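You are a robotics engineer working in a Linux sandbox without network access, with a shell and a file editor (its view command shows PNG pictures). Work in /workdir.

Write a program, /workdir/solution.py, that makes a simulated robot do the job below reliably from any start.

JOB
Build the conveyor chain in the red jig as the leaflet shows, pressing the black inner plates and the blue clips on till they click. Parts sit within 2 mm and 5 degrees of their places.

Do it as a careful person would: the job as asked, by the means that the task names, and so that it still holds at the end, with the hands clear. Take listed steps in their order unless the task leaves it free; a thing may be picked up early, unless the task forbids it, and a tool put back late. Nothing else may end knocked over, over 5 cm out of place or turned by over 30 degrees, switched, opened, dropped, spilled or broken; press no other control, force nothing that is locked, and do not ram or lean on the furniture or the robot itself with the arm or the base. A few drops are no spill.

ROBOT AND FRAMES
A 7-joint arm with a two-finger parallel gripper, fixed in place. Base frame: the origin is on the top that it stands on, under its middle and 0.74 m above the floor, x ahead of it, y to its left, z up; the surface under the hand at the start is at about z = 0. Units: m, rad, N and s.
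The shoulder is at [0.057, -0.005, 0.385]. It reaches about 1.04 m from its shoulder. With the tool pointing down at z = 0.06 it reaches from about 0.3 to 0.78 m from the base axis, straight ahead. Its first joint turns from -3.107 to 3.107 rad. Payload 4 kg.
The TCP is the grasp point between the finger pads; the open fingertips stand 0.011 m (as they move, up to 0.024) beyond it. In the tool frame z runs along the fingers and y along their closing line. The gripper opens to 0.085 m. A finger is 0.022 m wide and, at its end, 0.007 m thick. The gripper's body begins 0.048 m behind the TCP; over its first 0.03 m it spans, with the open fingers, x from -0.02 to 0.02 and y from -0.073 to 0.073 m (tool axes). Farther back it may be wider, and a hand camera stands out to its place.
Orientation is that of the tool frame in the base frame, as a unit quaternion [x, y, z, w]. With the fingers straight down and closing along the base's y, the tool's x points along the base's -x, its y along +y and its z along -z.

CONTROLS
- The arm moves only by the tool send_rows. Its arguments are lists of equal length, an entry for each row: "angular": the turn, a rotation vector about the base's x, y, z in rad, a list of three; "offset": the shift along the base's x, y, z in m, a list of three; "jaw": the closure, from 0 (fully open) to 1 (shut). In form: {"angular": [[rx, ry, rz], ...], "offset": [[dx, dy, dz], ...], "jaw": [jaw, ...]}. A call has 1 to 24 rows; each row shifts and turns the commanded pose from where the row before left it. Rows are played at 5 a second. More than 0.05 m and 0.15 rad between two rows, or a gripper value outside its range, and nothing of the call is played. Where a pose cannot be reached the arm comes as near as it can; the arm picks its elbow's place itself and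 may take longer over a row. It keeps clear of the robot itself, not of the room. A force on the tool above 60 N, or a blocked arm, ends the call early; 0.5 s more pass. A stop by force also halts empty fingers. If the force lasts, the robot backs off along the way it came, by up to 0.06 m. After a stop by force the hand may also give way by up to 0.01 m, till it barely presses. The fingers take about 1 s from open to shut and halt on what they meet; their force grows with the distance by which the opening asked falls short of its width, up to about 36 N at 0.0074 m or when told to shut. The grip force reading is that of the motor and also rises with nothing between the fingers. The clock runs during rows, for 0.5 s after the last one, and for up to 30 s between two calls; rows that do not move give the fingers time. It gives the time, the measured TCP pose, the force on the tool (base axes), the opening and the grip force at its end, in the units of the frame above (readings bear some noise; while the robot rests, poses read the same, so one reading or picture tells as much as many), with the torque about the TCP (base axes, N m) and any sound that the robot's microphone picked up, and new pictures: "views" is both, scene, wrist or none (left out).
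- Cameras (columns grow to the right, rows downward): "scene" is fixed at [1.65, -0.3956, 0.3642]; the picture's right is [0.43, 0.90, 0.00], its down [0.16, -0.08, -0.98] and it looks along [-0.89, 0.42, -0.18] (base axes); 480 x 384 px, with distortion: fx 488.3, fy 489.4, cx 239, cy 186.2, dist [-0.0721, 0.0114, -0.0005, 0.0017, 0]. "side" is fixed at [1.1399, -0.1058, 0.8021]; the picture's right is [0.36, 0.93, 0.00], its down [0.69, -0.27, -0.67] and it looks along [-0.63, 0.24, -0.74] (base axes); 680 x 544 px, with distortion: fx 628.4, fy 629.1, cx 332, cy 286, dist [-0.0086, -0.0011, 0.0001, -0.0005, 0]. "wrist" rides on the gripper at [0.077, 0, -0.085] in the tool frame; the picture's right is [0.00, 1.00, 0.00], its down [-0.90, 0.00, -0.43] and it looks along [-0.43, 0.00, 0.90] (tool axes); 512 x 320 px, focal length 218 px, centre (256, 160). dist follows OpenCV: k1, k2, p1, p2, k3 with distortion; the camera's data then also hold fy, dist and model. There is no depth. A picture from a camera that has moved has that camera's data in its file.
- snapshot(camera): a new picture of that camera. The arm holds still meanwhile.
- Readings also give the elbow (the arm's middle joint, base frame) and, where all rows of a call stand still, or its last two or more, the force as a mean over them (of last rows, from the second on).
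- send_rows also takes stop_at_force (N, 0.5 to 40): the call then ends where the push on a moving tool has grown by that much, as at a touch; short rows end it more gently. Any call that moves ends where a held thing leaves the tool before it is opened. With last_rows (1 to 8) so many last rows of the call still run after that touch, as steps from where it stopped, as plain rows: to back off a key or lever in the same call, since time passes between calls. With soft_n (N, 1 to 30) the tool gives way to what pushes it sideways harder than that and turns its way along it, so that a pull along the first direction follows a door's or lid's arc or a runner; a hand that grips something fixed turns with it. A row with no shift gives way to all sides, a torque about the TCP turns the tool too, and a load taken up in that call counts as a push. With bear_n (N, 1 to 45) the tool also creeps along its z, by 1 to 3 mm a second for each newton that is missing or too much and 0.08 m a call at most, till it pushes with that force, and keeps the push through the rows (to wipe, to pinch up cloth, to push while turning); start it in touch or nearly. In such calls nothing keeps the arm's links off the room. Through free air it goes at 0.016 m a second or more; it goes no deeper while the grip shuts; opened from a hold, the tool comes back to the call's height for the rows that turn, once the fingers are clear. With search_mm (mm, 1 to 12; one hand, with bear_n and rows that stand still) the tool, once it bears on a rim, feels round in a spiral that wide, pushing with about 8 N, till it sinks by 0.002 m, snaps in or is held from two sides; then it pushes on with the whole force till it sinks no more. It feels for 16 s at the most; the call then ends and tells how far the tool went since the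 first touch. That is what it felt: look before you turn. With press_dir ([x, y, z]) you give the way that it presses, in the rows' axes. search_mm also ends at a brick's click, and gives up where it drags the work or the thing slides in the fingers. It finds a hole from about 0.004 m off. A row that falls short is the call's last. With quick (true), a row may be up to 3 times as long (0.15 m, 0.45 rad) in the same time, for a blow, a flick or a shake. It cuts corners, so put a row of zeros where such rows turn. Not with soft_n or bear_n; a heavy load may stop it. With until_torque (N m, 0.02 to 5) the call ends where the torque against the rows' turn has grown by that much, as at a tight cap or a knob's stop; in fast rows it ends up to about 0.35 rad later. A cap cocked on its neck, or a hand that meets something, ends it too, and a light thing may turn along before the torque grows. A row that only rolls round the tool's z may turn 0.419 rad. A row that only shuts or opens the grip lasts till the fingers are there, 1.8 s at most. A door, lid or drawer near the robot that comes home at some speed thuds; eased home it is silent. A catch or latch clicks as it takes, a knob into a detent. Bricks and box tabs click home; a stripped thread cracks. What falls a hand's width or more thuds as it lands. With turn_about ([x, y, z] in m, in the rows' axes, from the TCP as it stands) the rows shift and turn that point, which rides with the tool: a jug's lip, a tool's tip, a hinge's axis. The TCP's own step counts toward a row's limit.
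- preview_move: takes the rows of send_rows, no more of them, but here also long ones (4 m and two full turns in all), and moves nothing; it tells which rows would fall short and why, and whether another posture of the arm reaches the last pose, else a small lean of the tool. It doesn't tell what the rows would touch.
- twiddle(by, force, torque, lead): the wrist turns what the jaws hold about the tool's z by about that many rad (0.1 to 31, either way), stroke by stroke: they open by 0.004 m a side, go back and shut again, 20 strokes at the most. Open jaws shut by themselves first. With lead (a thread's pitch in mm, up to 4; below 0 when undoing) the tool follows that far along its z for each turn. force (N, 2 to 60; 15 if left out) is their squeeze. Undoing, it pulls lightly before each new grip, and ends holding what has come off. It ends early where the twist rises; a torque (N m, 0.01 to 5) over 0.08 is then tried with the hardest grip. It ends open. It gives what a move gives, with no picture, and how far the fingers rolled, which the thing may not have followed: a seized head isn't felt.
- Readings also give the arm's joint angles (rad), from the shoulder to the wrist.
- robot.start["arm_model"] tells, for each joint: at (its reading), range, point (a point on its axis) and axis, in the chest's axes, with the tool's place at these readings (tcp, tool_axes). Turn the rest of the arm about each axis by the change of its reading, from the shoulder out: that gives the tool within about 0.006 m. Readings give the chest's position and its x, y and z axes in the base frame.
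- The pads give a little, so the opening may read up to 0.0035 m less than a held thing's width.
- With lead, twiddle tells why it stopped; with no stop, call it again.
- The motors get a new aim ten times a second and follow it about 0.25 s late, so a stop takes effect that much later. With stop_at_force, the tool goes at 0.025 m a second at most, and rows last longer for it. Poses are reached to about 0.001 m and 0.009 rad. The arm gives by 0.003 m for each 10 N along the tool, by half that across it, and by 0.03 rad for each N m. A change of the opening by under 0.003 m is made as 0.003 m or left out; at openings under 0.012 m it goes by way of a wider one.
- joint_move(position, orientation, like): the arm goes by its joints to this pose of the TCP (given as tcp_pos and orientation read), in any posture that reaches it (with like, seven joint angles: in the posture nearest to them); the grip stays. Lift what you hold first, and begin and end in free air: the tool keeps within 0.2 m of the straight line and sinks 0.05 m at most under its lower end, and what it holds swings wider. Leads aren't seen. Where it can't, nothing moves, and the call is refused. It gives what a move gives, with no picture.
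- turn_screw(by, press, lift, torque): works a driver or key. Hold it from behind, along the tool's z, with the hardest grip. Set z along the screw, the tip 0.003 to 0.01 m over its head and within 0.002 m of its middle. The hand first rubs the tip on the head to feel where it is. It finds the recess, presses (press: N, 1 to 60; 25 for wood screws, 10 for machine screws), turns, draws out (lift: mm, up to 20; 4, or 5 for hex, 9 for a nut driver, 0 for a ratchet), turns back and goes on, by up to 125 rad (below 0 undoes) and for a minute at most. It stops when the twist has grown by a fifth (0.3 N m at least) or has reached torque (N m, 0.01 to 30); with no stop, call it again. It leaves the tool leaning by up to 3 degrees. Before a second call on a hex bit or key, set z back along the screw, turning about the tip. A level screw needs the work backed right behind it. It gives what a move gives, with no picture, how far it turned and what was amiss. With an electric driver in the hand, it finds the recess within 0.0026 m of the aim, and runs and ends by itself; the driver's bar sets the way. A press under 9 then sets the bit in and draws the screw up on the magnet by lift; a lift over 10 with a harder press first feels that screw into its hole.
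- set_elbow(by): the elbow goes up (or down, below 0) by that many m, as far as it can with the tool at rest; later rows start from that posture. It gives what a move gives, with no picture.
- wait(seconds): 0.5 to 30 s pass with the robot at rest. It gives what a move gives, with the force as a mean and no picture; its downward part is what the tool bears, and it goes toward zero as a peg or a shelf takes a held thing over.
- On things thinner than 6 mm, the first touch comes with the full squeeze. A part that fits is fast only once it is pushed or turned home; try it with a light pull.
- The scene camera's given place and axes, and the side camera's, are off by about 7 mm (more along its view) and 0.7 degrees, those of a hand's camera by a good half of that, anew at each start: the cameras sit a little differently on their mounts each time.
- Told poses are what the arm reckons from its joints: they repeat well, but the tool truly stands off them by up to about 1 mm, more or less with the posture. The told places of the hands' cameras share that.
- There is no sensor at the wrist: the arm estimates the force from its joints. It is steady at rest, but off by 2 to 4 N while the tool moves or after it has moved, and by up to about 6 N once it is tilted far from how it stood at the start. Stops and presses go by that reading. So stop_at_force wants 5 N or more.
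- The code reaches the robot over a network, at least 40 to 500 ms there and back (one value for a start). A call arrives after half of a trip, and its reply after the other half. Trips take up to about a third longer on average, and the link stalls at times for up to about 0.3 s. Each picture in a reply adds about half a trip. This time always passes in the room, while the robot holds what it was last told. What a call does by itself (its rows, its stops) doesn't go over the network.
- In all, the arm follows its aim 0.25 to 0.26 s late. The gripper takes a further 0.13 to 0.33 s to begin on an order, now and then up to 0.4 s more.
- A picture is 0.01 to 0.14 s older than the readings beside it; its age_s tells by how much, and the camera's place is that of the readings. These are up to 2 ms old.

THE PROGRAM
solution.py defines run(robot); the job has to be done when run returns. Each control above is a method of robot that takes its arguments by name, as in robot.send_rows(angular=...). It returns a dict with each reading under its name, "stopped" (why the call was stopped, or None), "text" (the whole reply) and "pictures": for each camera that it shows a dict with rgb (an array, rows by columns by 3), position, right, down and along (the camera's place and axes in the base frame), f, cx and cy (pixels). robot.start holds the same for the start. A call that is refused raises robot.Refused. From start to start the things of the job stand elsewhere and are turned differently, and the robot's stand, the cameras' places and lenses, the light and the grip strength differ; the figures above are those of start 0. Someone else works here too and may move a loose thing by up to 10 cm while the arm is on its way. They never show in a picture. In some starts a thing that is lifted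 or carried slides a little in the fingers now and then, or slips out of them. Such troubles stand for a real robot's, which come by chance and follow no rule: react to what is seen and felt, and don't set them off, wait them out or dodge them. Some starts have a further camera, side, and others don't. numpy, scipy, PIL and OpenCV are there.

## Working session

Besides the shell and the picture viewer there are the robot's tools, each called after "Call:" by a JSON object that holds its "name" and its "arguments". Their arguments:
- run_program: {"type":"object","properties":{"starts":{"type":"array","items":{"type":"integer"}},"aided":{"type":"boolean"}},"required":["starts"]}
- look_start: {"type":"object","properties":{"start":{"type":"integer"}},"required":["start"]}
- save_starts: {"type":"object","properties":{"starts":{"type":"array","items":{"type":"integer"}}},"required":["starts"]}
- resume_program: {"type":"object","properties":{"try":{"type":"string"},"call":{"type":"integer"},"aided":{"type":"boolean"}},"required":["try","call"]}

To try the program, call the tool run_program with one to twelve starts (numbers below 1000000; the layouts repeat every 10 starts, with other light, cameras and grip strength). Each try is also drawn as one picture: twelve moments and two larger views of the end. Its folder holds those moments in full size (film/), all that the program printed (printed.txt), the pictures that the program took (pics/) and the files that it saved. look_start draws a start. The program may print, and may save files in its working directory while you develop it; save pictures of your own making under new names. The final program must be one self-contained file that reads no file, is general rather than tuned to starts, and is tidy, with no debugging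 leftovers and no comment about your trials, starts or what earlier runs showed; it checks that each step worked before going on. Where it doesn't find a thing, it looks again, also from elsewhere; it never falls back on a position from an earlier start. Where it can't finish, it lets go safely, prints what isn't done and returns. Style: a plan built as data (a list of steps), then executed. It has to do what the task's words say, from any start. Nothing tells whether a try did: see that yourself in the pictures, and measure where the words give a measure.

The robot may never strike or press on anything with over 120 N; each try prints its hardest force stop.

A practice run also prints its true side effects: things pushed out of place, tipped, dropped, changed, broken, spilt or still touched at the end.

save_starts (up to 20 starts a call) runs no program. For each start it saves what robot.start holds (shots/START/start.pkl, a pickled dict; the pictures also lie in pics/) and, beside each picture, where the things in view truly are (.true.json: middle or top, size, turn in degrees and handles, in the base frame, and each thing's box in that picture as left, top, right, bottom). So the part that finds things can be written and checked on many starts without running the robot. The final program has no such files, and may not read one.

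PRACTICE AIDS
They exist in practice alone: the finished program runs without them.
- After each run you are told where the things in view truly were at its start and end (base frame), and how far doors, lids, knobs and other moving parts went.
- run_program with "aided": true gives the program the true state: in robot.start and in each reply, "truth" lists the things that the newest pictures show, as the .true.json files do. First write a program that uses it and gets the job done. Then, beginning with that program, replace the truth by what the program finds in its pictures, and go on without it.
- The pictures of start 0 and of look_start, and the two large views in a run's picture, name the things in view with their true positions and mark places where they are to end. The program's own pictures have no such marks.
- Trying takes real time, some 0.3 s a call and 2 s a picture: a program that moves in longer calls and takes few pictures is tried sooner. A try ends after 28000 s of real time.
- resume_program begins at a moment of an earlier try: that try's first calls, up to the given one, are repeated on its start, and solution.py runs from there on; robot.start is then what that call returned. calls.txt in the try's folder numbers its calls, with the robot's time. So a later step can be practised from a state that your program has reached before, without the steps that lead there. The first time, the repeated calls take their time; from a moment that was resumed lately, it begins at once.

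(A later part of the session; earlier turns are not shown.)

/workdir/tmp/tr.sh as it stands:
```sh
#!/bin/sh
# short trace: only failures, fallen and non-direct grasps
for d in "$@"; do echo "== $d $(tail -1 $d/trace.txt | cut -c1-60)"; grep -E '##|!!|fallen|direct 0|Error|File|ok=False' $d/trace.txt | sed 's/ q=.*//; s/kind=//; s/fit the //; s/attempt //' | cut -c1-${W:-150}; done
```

Call:
{"name": "run_program", "arguments": {"starts": [0,28,23,24], "aided": true}}

```text
start 0: the program ran to its end; ended at 2469 s after 1033 calls; force stops 0; side effects: none; picture: runs/014_start0/film.png
truly, at the start (base frame, m): pin link middle [0.414, 0.047, 0.02], turned 176.0 degrees; outer plate middle [0.166, 0.126, 0.02], turned -1.0 degrees; pin link middle [0.715, 0.018, 0.02], turned -107.0 degrees; outer plate middle [0.169, 0.236, 0.02], turned -1.0 degrees; bush link middle [0.747, 0.313, 0.012], turned 0.0 degrees; bush link middle [0.787, 0.109, 0.012], turned 100.0 degrees; bush link middle [0.886, 0.21, 0.012], turned 41.0 degrees; nylon roller middle [0.395, 0.27, 0.008], turned -117.0 degrees; nylon roller middle [0.346, 0.341, 0.008], turned -15.0 degrees; nylon roller middle [0.642, 0.228, 0.008], turned -166.0 degrees; nylon roller middle [0.723, 0.249, 0.008], turned -95.0 degrees; nylon roller middle [0.549, 0.299, 0.008], turned 109.0 degrees; nylon roller middle [0.589, 0.372, 0.008], turned -138.0 degrees; push-on clip middle [0.168, 0.181, 0.019], turned -1.0 degrees; push-on clip middle [0.17, 0.291, 0.019], turned -1.0 degrees; inner plate middle [0.272, 0.124, 0.02], turned -1.0 degrees
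truly, at the end (base frame, m): pin link middle [0.45, 0.185, 0.032], turned -1.0 degrees; outer plate middle [0.166, 0.126, 0.02], turned -1.0 degrees; pin link middle [0.55, 0.185, 0.032], turned -1.0 degrees; outer plate middle [0.169, 0.236, 0.02], turned -1.0 degrees; bush link middle [0.5, 0.185, 0.028], turned -179.0 degrees; bush link middle [0.4, 0.185, 0.028], turned -180.0 degrees; bush link middle [0.6, 0.185, 0.028], turned -180.0 degrees; nylon roller middle [0.375, 0.185, 0.028], turned 28.0 degrees; nylon roller middle [0.474, 0.184, 0.028], turned -74.0 degrees; nylon roller middle [0.575, 0.185, 0.028], turned 65.0 degrees; nylon roller middle [0.519, 0.418, 0.008], turned -66.0 degrees; nylon roller middle [0.424, 0.185, 0.028], turned 61.0 degrees; nylon roller middle [0.524, 0.185, 0.028], turned -175.0 degrees; push-on clip middle [0.168, 0.181, 0.019], turned -1.0 degrees; push-on clip middle [0.17, 0.291, 0.019], turned -1.0 degrees; inner plate middle [0.272, 0.124, 0.02], turned -1.0 degrees
fit the pin link at -50 mm, attempt 1: the pin link does not go down onto its seat
fit the pin link at -50 mm, attempt 2: the pin link does not go down onto its seat
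fit the pin link at -50 mm, attempt 3: the pin link has slipped out of the fingers
fit the pin link at +50 mm, attempt 1: DROP injected
fit the bush link at +100 mm, attempt 1: stopped in row 7: the held thing left the tool; the commanded pose is now the measured one
fit the bush link at +100 mm, attempt 2: stopped in row 16: the held thing left the tool; the commanded pose is now the measured one
fit the bush link at +100 mm, attempt 3: DROP injected
fit the roller at -125 mm, attempt 1: DROP injected
fit the roller at +75 mm, attempt 1: DROP injected
fit the roller at +125 mm, attempt 1: no roller is to be seen
fit the roller at +125 mm, attempt 2: no roller is to be seen
fit the roller at +125 mm, attempt 3: no roller is to be seen
fit the roller at +125 mm, attempt 4: no roller is to be seen
fit the roller at +125 mm, attempt 5: no roller is to be seen
fit the roller at +125 mm, attempt 6: no roller is to be seen
fit the roller at +125 mm, attempt 7: no roller is to be seen
fit the roller at +125 mm, attempt 8: no roller is to be seen
Not done: fit the roller at +125 mm; fit the inner plate at -100 mm; press the inner plate at -100 mm; fit the inner plate at +0 mm; press the inner plate at +0
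real time 2200 s, calls 1136

start 28: the program ran to its end; ended at 846 s after 404 calls; force stops 0; side effects: none; picture: runs/014_start28/film.png
truly, at the start (base frame, m): pin link middle [0.763, 0.265, 0.02], turned 55.0 degrees; outer plate middle [-0.004, 0.234, 0.02], turned -2.0 degrees; pin link middle [0.649, 0.213, 0.02], turned 89.0 degrees; outer plate middle [-0.001, 0.344, 0.02], turned -2.0 degrees; bush link middle [0.4, 0.159, 0.012], turned -32.0 degrees; bush link middle [0.657, 0.357, 0.012], turned -98.0 degrees; bush link middle [0.447, 0.353, 0.012], turned 160.0 degrees; nylon roller middle [0.204, 0.438, 0.008], turned 52.0 degrees; nylon roller middle [0.234, 0.331, 0.008], turned -52.0 degrees; nylon roller middle [0.287, 0.092, 0.008], turned -83.0 degrees; nylon roller middle [0.13, 0.064, 0.008], turned -101.0 degrees; nylon roller middle [0.565, 0.315, 0.008], turned -62.0 degrees; nylon roller middle [0.471, 0.023, 0.008], turned -165.0 degrees; push-on clip middle [-0.003, 0.289, 0.019], turned -2.0 degrees; push-on clip middle [0.001, 0.399, 0.019], turned -2.0 degrees; inner plate middle [0.101, 0.23, 0.02], turned -2.0 degrees
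truly, at the end (base frame, m): pin link middle [0.3, 0.235, 0.032], turned 180.0 degrees; outer plate middle [-0.004, 0.234, 0.02], turned -2.0 degrees; pin link middle [0.559, 0.21, 0.009], turned 86.0 degrees; outer plate middle [-0.001, 0.344, 0.02], turned -2.0 degrees; bush link middle [0.4, 0.159, 0.012], turned -32.0 degrees; bush link middle [0.657, 0.357, 0.012], turned -98.0 degrees; bush link middle [0.447, 0.353, 0.012], turned 160.0 degrees; nylon roller middle [0.204, 0.438, 0.008], turned 52.0 degrees; nylon roller middle [0.234, 0.331, 0.008], turned -52.0 degrees; nylon roller middle [0.287, 0.092, 0.008], turned -83.0 degrees; nylon roller middle [0.13, 0.064, 0.008], turned -101.0 degrees; nylon roller middle [0.565, 0.315, 0.008], turned -62.0 degrees; nylon roller middle [0.471, 0.023, 0.008], turned -165.0 degrees; push-on clip middle [-0.003, 0.289, 0.019], turned -2.0 degrees; push-on clip middle [0.001, 0.399, 0.019], turned -2.0 degrees; inner plate middle [0.101, 0.23, 0.02], turned -2.0 degrees
fit the pin link at -50 mm, attempt 1: DROP injected
fit the pin link at +50 mm, attempt 1: no pin link lies where the fingers can take it
fit the pin link at +50 mm, attempt 2: no pin link lies where the fingers can take it
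fit the pin link at +50 mm, attempt 3: no pin link lies where the fingers can take it
fit the pin link at +50 mm, attempt 4: no pin link lies where the fingers can take it
fit the pin link at +50 mm, attempt 5: no pin link lies where the fingers can take it
fit the pin link at +50 mm, attempt 6: no pin link lies where the fingers can take it
fit the pin link at +50 mm, attempt 7: no pin link lies where the fingers can take it
fit the pin link at +50 mm, attempt 8: no pin link lies where the fingers can take it
Not done: fit the pin link at +50 mm; fit the bush link at -100 mm; fit the bush link at +0 mm; fit the bush link at +100 mm; fit the roller at -125 mm; fit the
real time 657 s, calls 419

start 23: the program ran to its end; ended at 2793 s after 1205 calls; force stops 0; side effects: none; picture: runs/014_start23/film.png
truly, at the start (base frame, m): pin link middle [0.59, 0.324, 0.02], turned -102.0 degrees; outer plate middle [0.025, 0.25, 0.02], turned -13.0 degrees; pin link middle [0.675, 0.146, 0.02], turned -94.0 degrees; outer plate middle [0.05, 0.357, 0.02], turned -13.0 degrees; bush link middle [0.747, 0.046, 0.012], turned -28.0 degrees; bush link middle [0.413, 0.355, 0.012], turned -149.0 degrees; bush link middle [0.751, 0.137, 0.012], turned 144.0 degrees; nylon roller middle [0.324, 0.304, 0.008], turned -5.0 degrees; nylon roller middle [0.434, 0.289, 0.008], turned -68.0 degrees; nylon roller middle [0.258, 0.039, 0.008], turned -105.0 degrees; nylon roller middle [0.504, 0.304, 0.008], turned -144.0 degrees; nylon roller middle [0.698, 0.264, 0.008], turned -26.0 degrees; nylon roller middle [0.794, 0.255, 0.008], turned -5.0 degrees; push-on clip middle [0.038, 0.303, 0.019], turned -13.0 degrees; push-on clip middle [0.063, 0.41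, 0.019], turned -13.0 degrees; inner plate middle [0.128, 0.225, 0.02], turned -13.0 degrees
truly, at the end (base frame, m): pin link middle [0.35, 0.235, 0.032], turned 180.0 degrees; outer plate middle [0.025, 0.25, 0.02], turned -13.0 degrees; pin link middle [0.45, 0.235, 0.032], turned 0.0 degrees; outer plate middle [0.05, 0.357, 0.02], turned -13.0 degrees; bush link middle [0.5, 0.235, 0.028], turned 0.0 degrees; bush link middle [0.3, 0.235, 0.028], turned 0.0 degrees; bush link middle [0.4, 0.235, 0.028], turned 180.0 degrees; nylon roller middle [0.275, 0.235, 0.028], turned -178.0 degrees; nylon roller middle [0.375, 0.235, 0.028], turned 92.0 degrees; nylon roller middle [0.474, 0.235, 0.028], turned -93.0 degrees; nylon roller middle [0.325, 0.236, 0.028], turned -149.0 degrees; nylon roller middle [0.366, 0.455, 0.011], turned 143.0 degrees; nylon roller middle [0.425, 0.235, 0.028], turned -77.0 degrees; push-on clip middle [0.038, 0.303, 0.019], turned -13.0 degrees; push-on clip middle [0.063, 0.41, 0.019], turned -13.0 degrees; inner plate middle [0.128, 0.225, 0.02], turned -13.0 degrees
fit the bush link at +0 mm, attempt 1: stopped in row 14: the held thing left the tool; the commanded pose is now the measured one
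fit the bush link at +100 mm, attempt 1: stopped in row 8: the held thing left the tool; the commanded pose is now the measured one
fit the bush link at +100 mm, attempt 2: DROP injected
fit the roller at -125 mm, attempt 1: DROP injected
fit the roller at -25 mm, attempt 1: DROP injected
fit the roller at +25 mm, attempt 1: DROP injected
fit the roller at +25 mm, attempt 2: DROP injected
fit the roller at +75 mm, attempt 1: DROP injected
fit the roller at +75 mm, attempt 2: no roller lies where the fingers can take it
fit the roller at +75 mm, attempt 3: the roller does not go down onto its seat
fit the roller at +125 mm, attempt 1: no roller is to be seen
fit the roller at +125 mm, attempt 2: no roller is to be seen
fit the roller at +125 mm, attempt 3: no roller lies where the fingers can take it
fit the roller at +125 mm, attempt 4: no roller is to be seen
fit the roller at +125 mm, attempt 5: no roller is to be seen
fit the roller at +125 mm, attempt 6: the fingers did not close on the roller
fit the roller at +125 mm, attempt 7: no roller is to be seen
fit the roller at +125 mm, attempt 8: no roller is to be seen
Not done: fit the roller at +125 mm; fit the inner plate at -100 mm; press the inner plate at -100 mm; fit the inner plate at +0 mm; press the inner plate at +0
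real time 2357 s, calls 1306

start 24: the program ran to its end; ended at 2940 s after 1032 calls; force stops 0; side effects: none; picture: runs/014_start24/film.png
truly, at the start (base frame, m): pin link middle [0.771, -0.415, 0.02], turned -135.0 degrees; outer plate middle [0.266, 0.121, 0.02], turned -58.0 degrees; pin link middle [0.686, -0.214, 0.02], turned 130.0 degrees; outer plate middle [0.359, 0.179, 0.02], turned -58.0 degrees; bush link middle [0.494, -0.032, 0.012], turned 137.0 degrees; bush link middle [0.669, -0.301, 0.012], turned -17.0 degrees; bush link middle [0.711, -0.129, 0.012], turned 34.0 degrees; nylon roller middle [0.535, 0.071, 0.008], turned 152.0 degrees; nylon roller middle [0.659, -0.042, 0.008], turned -45.0 degrees; nylon roller middle [0.595, -0.144, 0.008], turned -54.0 degrees; nylon roller middle [0.407, -0.211, 0.008], turned -142.0 degrees; nylon roller middle [0.57, -0.337, 0.008], turned 8.0 degrees; nylon roller middle [0.554, -0.098, 0.008], turned -48.0 degrees; push-on clip middle [0.312, 0.15, 0.019], turned -58.0 degrees; push-on clip middle [0.406, 0.208, 0.019], turned -58.0 degrees; inner plate middle [0.322, 0.031, 0.02], turned -58.0 degrees
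truly, at the end (base frame, m): pin link middle [0.52, -0.187, 0.032], turned 135.0 degrees; outer plate middle [0.266, 0.121, 0.02], turned -58.0 degrees; pin link middle [0.449, -0.116, 0.032], turned -45.0 degrees; outer plate middle [0.359, 0.179, 0.02], turned -58.0 degrees; bush link middle [0.414, -0.081, 0.028], turned 135.0 degrees; bush link middle [0.484, -0.152, 0.028], turned 134.0 degrees; bush link middle [0.555, -0.223, 0.028], turned -45.0 degrees; nylon roller middle [0.431, -0.099, 0.028], turned 155.0 degrees; nylon roller middle [0.466, -0.134, 0.028], turned -93.0 degrees; nylon roller middle [0.537, -0.205, 0.028], turned -117.0 degrees; nylon roller middle [0.396, -0.063, 0.028], turned 83.0 degrees; nylon roller middle [0.501, -0.17, 0.028], turned 73.0 degrees; nylon roller middle [0.667, 0.018, 0.008], turned -94.0 degrees; push-on clip middle [0.312, 0.15, 0.019], turned -58.0 degrees; push-on clip middle [0.406, 0.208, 0.019], turned -58.0 degrees; inner plate middle [0.322, 0.031, 0.02], turned -58.0 degrees
fit the bush link at +0 mm, attempt 1: DROP injected
fit the bush link at +0 mm, attempt 2: DROP injected
fit the bush link at +0 mm, attempt 3: the fingers met something over the bush link
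fit the roller at -125 mm, attempt 1: DROP injected
fit the roller at -75 mm, attempt 1: DROP injected
fit the roller at +75 mm, attempt 1: DROP injected
fit the roller at +75 mm, attempt 2: DROP injected
fit the roller at +125 mm, attempt 1: no roller is to be seen
fit the roller at +125 mm, attempt 2: no roller is to be seen
fit the roller at +125 mm, attempt 3: no roller is to be seen
fit the roller at +125 mm, attempt 4: no roller is to be seen
fit the roller at +125 mm, attempt 5: no roller is to be seen
fit the roller at +125 mm, attempt 6: no roller is to be seen
fit the roller at +125 mm, attempt 7: no roller is to be seen
fit the roller at +125 mm, attempt 8: no roller is to be seen
Not done: fit the roller at +125 mm; fit the inner plate at -100 mm; press the inner plate at -100 mm; fit the inner plate at +0 mm; press the inner plate at +0
real time 2479 s, calls 1131
```

```bash
cd /workdir; for s in 0 28 23 24; do W=140 sh tmp/tr.sh runs/014_start$s | grep -v 'score=0.[012]' | grep -v '!! approach' | head -42; done
```

```text
== runs/014_start0 1032  2465  ## Not done: fit the roller at +125 mm; fit the 
 30    67  !! SLIDE injected 7.8 1.8 0.09
 37   100  ## pin link at -50 mm, 1: the pin link does not go down onto its seat
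 45   135  ## pin link at -50 mm, 2: the pin link does not go down onto its seat
 49   149  !! put_aside: the pin link has slipped out of the fingers
 49   149  !! recover: the pin link has slipped out of the fingers
 51   152  ## pin link at -50 mm, 3: the pin link has slipped out of the fingers
 61   175    fallen pin link place=[-9.9, -65.7, -0.3] score=0.56 at=[-5.0, -52.3, -0.8] tilt=0.00
 82   224  ## pin link at +50 mm, 1: DROP injected
 90   242    fallen pin link place=[216.0, -168.0, -0.3] score=0.53 at=[220.6, -157.3, -0.0] tilt=0.00
135   348  grasp at [0.888, 0.209, 0.0] cost 9.7 grip 1 pitch 0.4 direct 0
152   387  ## bush link at +100 mm, 1: stopped in row 7: the held thing left the tool; the commanded pose is now the measured one
162   408    fallen bush link place=[199.1, -86.9, -0.3] score=0.52 at=[201.1, -88.0, -1.9] tilt=0.00
169   429  ## bush link at +100 mm, 2: stopped in row 16: the held thing left the tool; the commanded pose is now the measured one
178   450    fallen bush link place=[96.6, -70.6, -0.3] score=0.60 at=[111.2, -75.2, -1.5] tilt=0.00
186   470  ## bush link at +100 mm, 3: DROP injected
195   492    fallen bush link place=[112.2, -74.5, -0.3] score=0.65 at=[111.5, -75.6, -1.3] tilt=0.00
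214   536  !! SLIDE injected 2.7 0.8 -0.04
217   543  ## roller at -125 mm, 1: DROP injected
225   563    fallen roller place=[-93.2, 73.6, -0.3] score=0.65 at=[-75.4, 123.2, -1.5] tilt=0.00
231   579  !! SLIDE injected 6.5 1.1 0.02
289   704  ## roller at +75 mm, 1: DROP injected
297   721    fallen roller place=[65.2, 15.0, -0.3] score=0.41 at=[-13.0, 9.4, 52.2] tilt=35.54
305   742    fallen roller place=[-17.4, 10.6, 58.7] score=0.33 at=[-110.1, 5.2, 36.3] tilt=49.78
381   924    fallen roller place=[-80.0, -0.0, 0.0] score=0.30 at=[-126.5, 15.4, 40.6] tilt=51.02
390   947    fallen roller place=[80.0, 0.0, 0.0] score=0.31 at=[30.8, 9.0, 40.8] tilt=68.40
390   947  ## roller at +125 mm, 1: no roller is to be seen
474  1143    fallen roller place=[80.0, 0.0, 0.0] score=0.38 at=[-50.9, 12.3, 29.1] tilt=30.38
487  1169  ## roller at +125 mm, 2: no roller is to be seen
568  1358    fallen roller place=[80.0, 0.0, 0.0] score=0.40 at=[-52.8, 17.2, 29.7] tilt=33.51
576  1382    fallen roller place=[-56.8, 15.1, 36.3] score=0.35 at=[71.4, 12.0, 41.9] tilt=76.05
576  1382  ## roller at +125 mm, 3: no roller is to be seen
627  1504    fallen roller place=[359.5, -336.6, 12.1] score=0.31 at=[480.9, -398.7, 54.2] tilt=27.21
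651  1563    fallen roller place=[80.0, 0.0, 0.0] score=0.41 at=[-51.7, 12.4, 30.2] tilt=44.57
665  1591    fallen roller place=[-57.2, 11.4, 35.9] score=0.30 at=[-76.5, 11.6, 44.0] tilt=76.82
665  1591  ## roller at +125 mm, 4: no roller is to be seen
704  1678    fallen roller place=[358.9, -334.6, 11.9] score=0.40 at=[478.9, -377.5, 61.5] tilt=26.16
715  1708    fallen roller place=[360.6, -336.9, 11.7] score=0.48 at=[305.1, -411.6, 32.6] tilt=86.83
749  1796    fallen roller place=[80.0, 0.0, 0.0] score=0.43 at=[-51.2, 12.0, 29.0] tilt=40.45
760  1819    fallen roller place=[-56.4, 11.1, 35.1] score=0.35 at=[31.4, 11.3, 41.2] tilt=68.34
760  1819  ## roller at +125 mm, 5: no roller is to be seen
800  1906    fallen roller place=[348.8, -321.8, 26.8] score=0.30 at=[259.4, -385.7, 9.0] tilt=89.95
== runs/014_start28 403   842  ## Not done: fit the pin link at +50 mm; fit the 
 53   103  ## pin link at -50 mm, 1: DROP injected
 61   123    fallen pin link place=[143.7, -43.5, 0.0] score=0.76 at=[189.3, -24.0, 13.4] tilt=103.16
 67   139  !! SLIDE injected 2.9 2.4 0.04
 77   179  ## pin link at +50 mm, 1: no pin link lies where the fingers can take it
125   276    fallen pin link place=[209.3, -24.9, 9.1] score=0.73 at=[189.4, -24.3, 13.4] tilt=103.03
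125   276  ## pin link at +50 mm, 2: no pin link lies where the fingers can take it
171   369    fallen pin link place=[209.3, -24.8, 9.3] score=0.73 at=[189.4, -24.2, 13.3] tilt=103.14
171   369  ## pin link at +50 mm, 3: no pin link lies where the fingers can take it
217   463    fallen pin link place=[209.5, -24.8, 9.7] score=0.71 at=[189.4, -24.3, 13.3] tilt=103.17
217   463  ## pin link at +50 mm, 4: no pin link lies where the fingers can take it
263   557    fallen pin link place=[209.4, -25.1, 9.3] score=0.71 at=[189.4, -24.2, 13.4] tilt=102.82
263   557  ## pin link at +50 mm, 5: no pin link lies where the fingers can take it
309   651    fallen pin link place=[209.4, -24.8, 9.5] score=0.72 at=[189.5, -24.2, 13.5] tilt=103.14
309   651  ## pin link at +50 mm, 6: no pin link lies where the fingers can take it
357   748    fallen pin link place=[209.5, -24.8, 9.4] score=0.72 at=[189.4, -24.2, 13.3] tilt=103.05
357   748  ## pin link at +50 mm, 7: no pin link lies where the fingers can take it
403   842    fallen pin link place=[209.4, -25.2, 9.3] score=0.73 at=[189.5, -24.2, 13.5] tilt=103.26
403   842  ## pin link at +50 mm, 8: no pin link lies where the fingers can take it
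403   842  ## Not done: pin link at +50 mm; fit the bush link at -100 mm; fit the bush link at +0 mm; fit the bush link at +100 mm; fit the 
== runs/014_start23 1203  2790  ## Not done: fit the roller at +125 mm; fit the 
 86   189  ## bush link at +0 mm, 1: stopped in row 14: the held thing left the tool; the commanded pose is now the measured one
 96   213    fallen bush link place=[-0.2, -64.9, -0.1] score=0.77 at=[49.4, -69.8, 0.5] tilt=0.00
116   258  ## bush link at +100 mm, 1: stopped in row 8: the held thing left the tool; the commanded pose is now the measured one
153   341  ## bush link at +100 mm, 2: DROP injected
162   363    fallen bush link place=[163.1, -110.1, -0.1] score=0.78 at=[164.4, -109.4, 0.5] tilt=0.00
184   410  ## roller at -125 mm, 1: DROP injected
195   434    fallen roller place=[-75.5, 69.3, -0.1] score=0.85 at=[-90.7, 64.8, 0.2] tilt=0.00
232   521  ## roller at -25 mm, 1: DROP injected
240   540    fallen roller place=[-11.6, 59.2, -0.1] score=0.84 at=[-39.3, 161.2, 0.1] tilt=0.00
252   569    fallen roller place=[-39.3, 161.2, 8.1] score=0.83 at=[-38.9, 161.0, 0.0] tilt=0.00
273   618  !! SLIDE injected 4.6 2.0 0.02
276   623  ## roller at +25 mm, 1: DROP injected
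290   647    fallen roller place=[127.6, 47.7, -0.1] score=0.46 at=[-5.3, 20.6, 32.6] tilt=27.07
298   669    fallen roller place=[-8.9, 20.1, 39.7] score=0.38 at=[-15.7, 7.1, 28.0] tilt=89.77
309   697  ## roller at +25 mm, 2: DROP injected
317   718    fallen roller place=[25.0, -0.5, -0.1] score=0.61 at=[25.8, -0.4, 19.8] tilt=0.00
326   741  ## roller at +75 mm, 1: DROP injected
341   770    fallen roller place=[-54.4, -130.5, -0.1] score=0.61 at=[-71.7, -118.1, 12.1] tilt=89.39
341   770  ## roller at +75 mm, 2: no roller lies where the fingers can take it
408   928    fallen roller place=[-80.0, -0.0, 0.0] score=0.40 at=[-67.0, -106.6, 6.5] tilt=48.97
420   956    fallen roller place=[-71.4, -110.6, 11.7] score=0.55 at=[-72.1, -102.5, 12.5] tilt=88.77
422   966  grasp at [0.328, 0.132, 0.013] cost 9.9 grip 0 pitch 0.9 direct 0
437  1008  !! SLIDE injected 4.8 -5.2 -0.08
443  1020  ## roller at +75 mm, 3: the roller does not go down onto its seat
504  1151    fallen roller place=[330.0, -331.1, 16.2] score=0.44 at=[431.8, -456.9, 54.8] tilt=84.13
532  1223    fallen roller place=[-80.0, -0.0, 0.0] score=0.39 at=[-94.7, 7.8, 34.6] tilt=56.10
546  1253  ## roller at +125 mm, 1: no roller is to be seen
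616  1414    fallen roller place=[-80.0, -0.0, 0.0] score=0.41 at=[-103.3, 11.5, 29.5] tilt=58.97
630  1443    fallen roller place=[80.0, -0.0, 0.0] score=0.33 at=[-4.7, 3.6, 30.0] tilt=44.19
639  1467    fallen roller place=[-9.7, 1.1, 35.7] score=0.36 at=[-107.0, 12.9, 33.9] tilt=60.86
639  1467  ## roller at +125 mm, 2: no roller is to be seen
708  1626    fallen roller place=[-80.0, -0.0, 0.0] score=0.46 at=[-99.5, 24.5, 23.2] tilt=71.91
708  1626  ## roller at +125 mm, 3: no roller lies where the fingers can take it
780  1794    fallen roller place=[-80.0, -0.0, 0.0] score=0.41 at=[-91.0, 8.2, 35.3] tilt=56.25
803  1847    fallen roller place=[-9.3, -0.7, 35.7] score=0.35 at=[-107.6, 12.6, 33.0] tilt=63.70
803  1847  ## roller at +125 mm, 4: no roller is to be seen
857  1968    fallen roller place=[336.6, -359.3, 10.2] score=0.43 at=[417.4, -462.9, 42.5] tilt=88.86
885  2040    fallen roller place=[-80.0, -0.0, 0.0] score=0.37 at=[-93.9, 15.8, 27.2] tilt=59.97
897  2066  ## roller at +125 mm, 5: no roller is to be seen
969  2232    fallen roller place=[-80.0, -0.0, 0.0] score=0.43 at=[-102.6, 11.8, 30.0] tilt=58.85
975  2246  grasp at [0.297, 0.246, 0.03] cost 36.5 grip 0 pitch 0.2 direct 0
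== runs/014_start24 1030  2936  ## Not done: fit the roller at +125 mm; fit the 
 89   230  ## bush link at +0 mm, 1: DROP injected
 98   253    fallen bush link place=[0.0, 0.2, -0.1] score=0.64 at=[35.2, 109.0, 0.7] tilt=0.00
110   284    fallen bush link place=[35.2, 109.0, 12.7] score=0.75 at=[35.6, 108.6, 0.5] tilt=0.00
112   292  grasp at [0.586, -0.099, 0.0] cost 13.1 grip 2 pitch 0.3 direct 0
129   340  ## bush link at +0 mm, 2: DROP injected
146   386    fallen bush link place=[-59.0, 10.3, 29.5] score=0.45 at=[-99.9, -0.4, 21.6] tilt=176.22
154   411  ## bush link at +0 mm, 3: the fingers met something over the bush link
164   435    fallen bush link place=[86.4, 153.9, 12.1] score=0.67 at=[86.8, 153.7, 0.6] tilt=0.00
202   540  ## roller at -125 mm, 1: DROP injected
214   572    fallen roller place=[-72.7, -71.5, -0.1] score=0.78 at=[-137.9, -52.5, 0.8] tilt=0.00
235   626  !! SLIDE injected 6.7 3.0 0.09
238   633  ## roller at -75 mm, 1: DROP injected
246   654    fallen roller place=[-113.4, 140.3, -0.1] score=0.77 at=[-189.0, 157.4, 8.6] tilt=0.00
310   826  ## roller at +75 mm, 1: DROP injected
318   846    fallen roller place=[329.7, 170.6, -0.1] score=0.81 at=[311.2, 187.6, 0.3] tilt=0.00
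328   875  ## roller at +75 mm, 2: DROP injected
337   903    fallen roller place=[260.6, 164.7, -0.1] score=0.80 at=[245.1, 178.8, 0.2] tilt=0.00
382  1033    fallen roller place=[362.4, -333.3, 12.7] score=0.31 at=[392.2, -506.0, 35.1] tilt=88.22
407  1102    fallen roller place=[351.3, -334.6, 11.3] score=0.31 at=[458.9, -393.6, 28.4] tilt=40.02
418  1131    fallen roller place=[464.0, -393.8, 34.5] score=0.32 at=[487.6, -366.5, 55.8] tilt=81.79
439  1195    fallen roller place=[-80.0, 0.0, 0.0] score=0.36 at=[-125.3, 15.5, 41.7] tilt=47.12
448  1222    fallen roller place=[80.0, 0.0, 0.0] score=0.33 at=[28.0, 9.1, 41.4] tilt=66.44
448  1222  ## roller at +125 mm, 1: no roller is to be seen
488  1343    fallen roller place=[338.6, -312.4, 37.1] score=0.30 at=[372.3, -463.4, 39.6] tilt=43.69
522  1442    fallen roller place=[80.0, 0.0, 0.0] score=0.41 at=[-56.9, 15.5, 28.9] tilt=31.88
530  1466    fallen roller place=[-60.0, 12.7, 35.7] score=0.30 at=[90.0, 17.3, 23.9] tilt=50.81
530  1466  ## roller at +125 mm, 2: no roller is to be seen
569  1583    fallen roller place=[352.9, -333.3, 13.1] score=0.31 at=[308.0, -451.2, 42.3] tilt=43.70
587  1637    fallen roller place=[348.7, -325.1, 22.6] score=0.32 at=[374.1, -486.4, 14.1] tilt=41.24
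607  1697    fallen roller place=[80.0, 0.0, 0.0] score=0.47 at=[-100.6, 2.1, 28.2] tilt=26.11
615  1721    fallen roller place=[-104.1, 1.5, 35.4] score=0.31 at=[-12.7, 3.2, 43.9] tilt=82.58
615  1721  ## roller at +125 mm, 3: no roller is to be seen
693  1946    fallen roller place=[80.0, 0.0, 0.0] score=0.41 at=[-45.5, 26.2, 38.4] tilt=35.68
701  1970    fallen roller place=[-49.7, 24.1, 44.9] score=0.32 at=[95.2, 17.6, 24.3] tilt=48.76
701  1970  ## roller at +125 mm, 4: no roller is to be seen
742  2093    fallen roller place=[343.8, -319.4, 29.1] score=0.32 at=[373.6, -485.3, 16.7] tilt=41.76
771  2183    fallen roller place=[80.0, 0.0, 0.0] score=0.41 at=[-53.8, 8.8, 31.0] tilt=28.30
779  2207    fallen roller place=[-57.5, 9.7, 38.0] score=0.31 at=[78.4, 12.5, 39.3] tilt=72.46
779  2207  ## roller at +125 mm, 5: no roller is to be seen
850  2417    fallen roller place=[80.0, 0.0, 0.0] score=0.41 at=[-57.8, 9.9, 29.4] tilt=29.22
858  2441    fallen roller place=[-61.7, 10.4, 36.4] score=0.31 at=[-12.6, 2.8, 43.7] tilt=72.50
```

View /workdir/runs/014_start0/film.png

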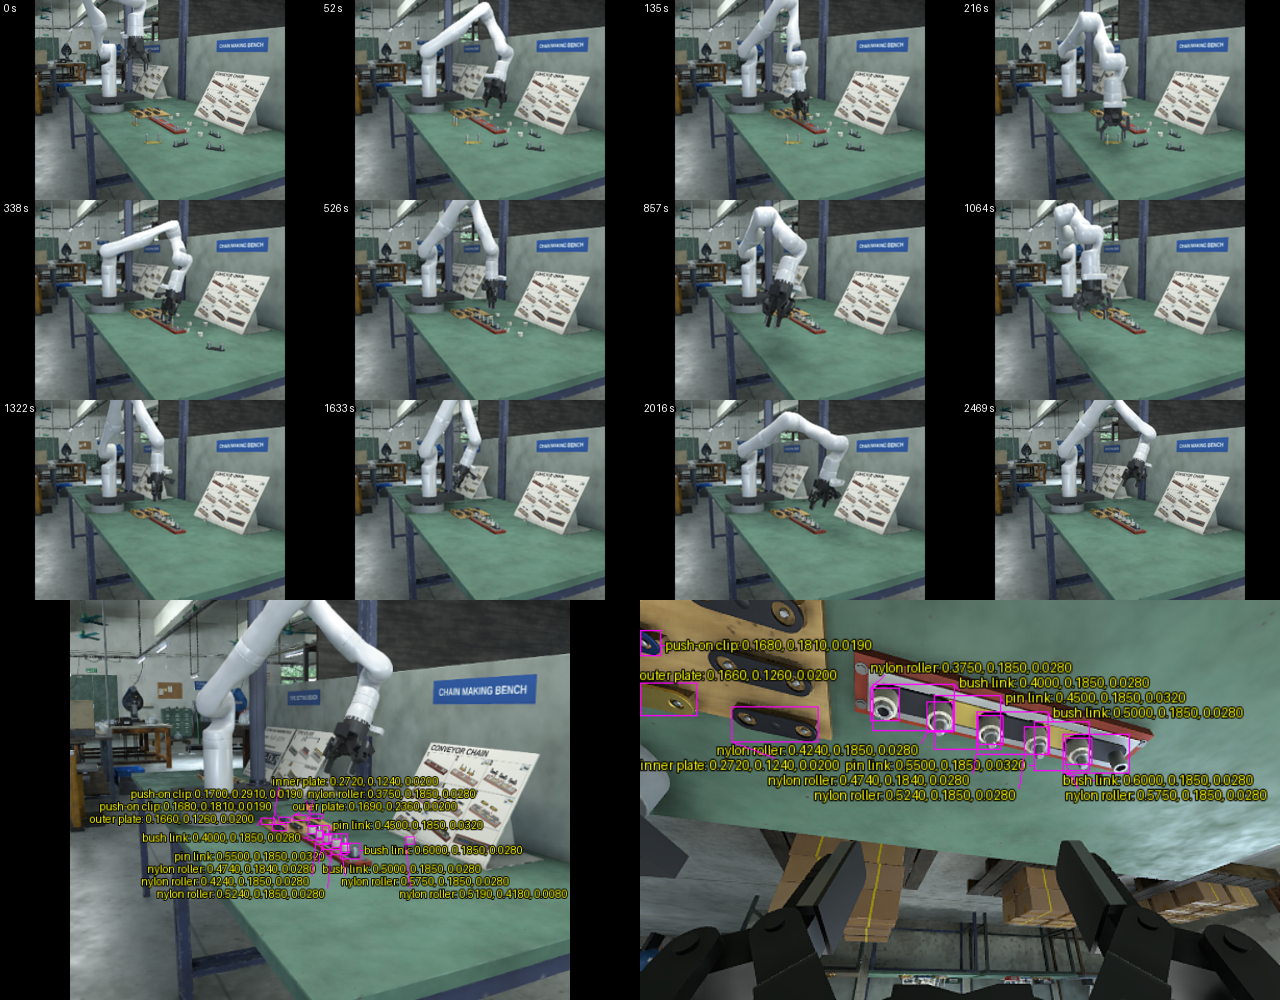

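```bash
cd /workdir && ls && cat build.sh && wc -l src/*
```

```text
__pycache__
build.sh
core.py
dev.py
devlog.py
dims.py
dims2.py
geo.py
mont.py
pics
runs
shots
solution.py
src
start0
tail_dev.py
tail_drop.py
tail_survey.py
tmp
xlib.py
#!/bin/sh
# dev: build core.py from src/*.py, and solution.py = core + optional tail
cd /workdir; cat src/[a-z]_*.py > core.py; cat core.py $1 > solution.py
  118 src/a_geometry.py
  212 src/b_arm.py
  240 src/c_vision.py
  316 src/d_things.py
  243 src/e_bench.py
  374 src/f_builder.py
 1503 total
```

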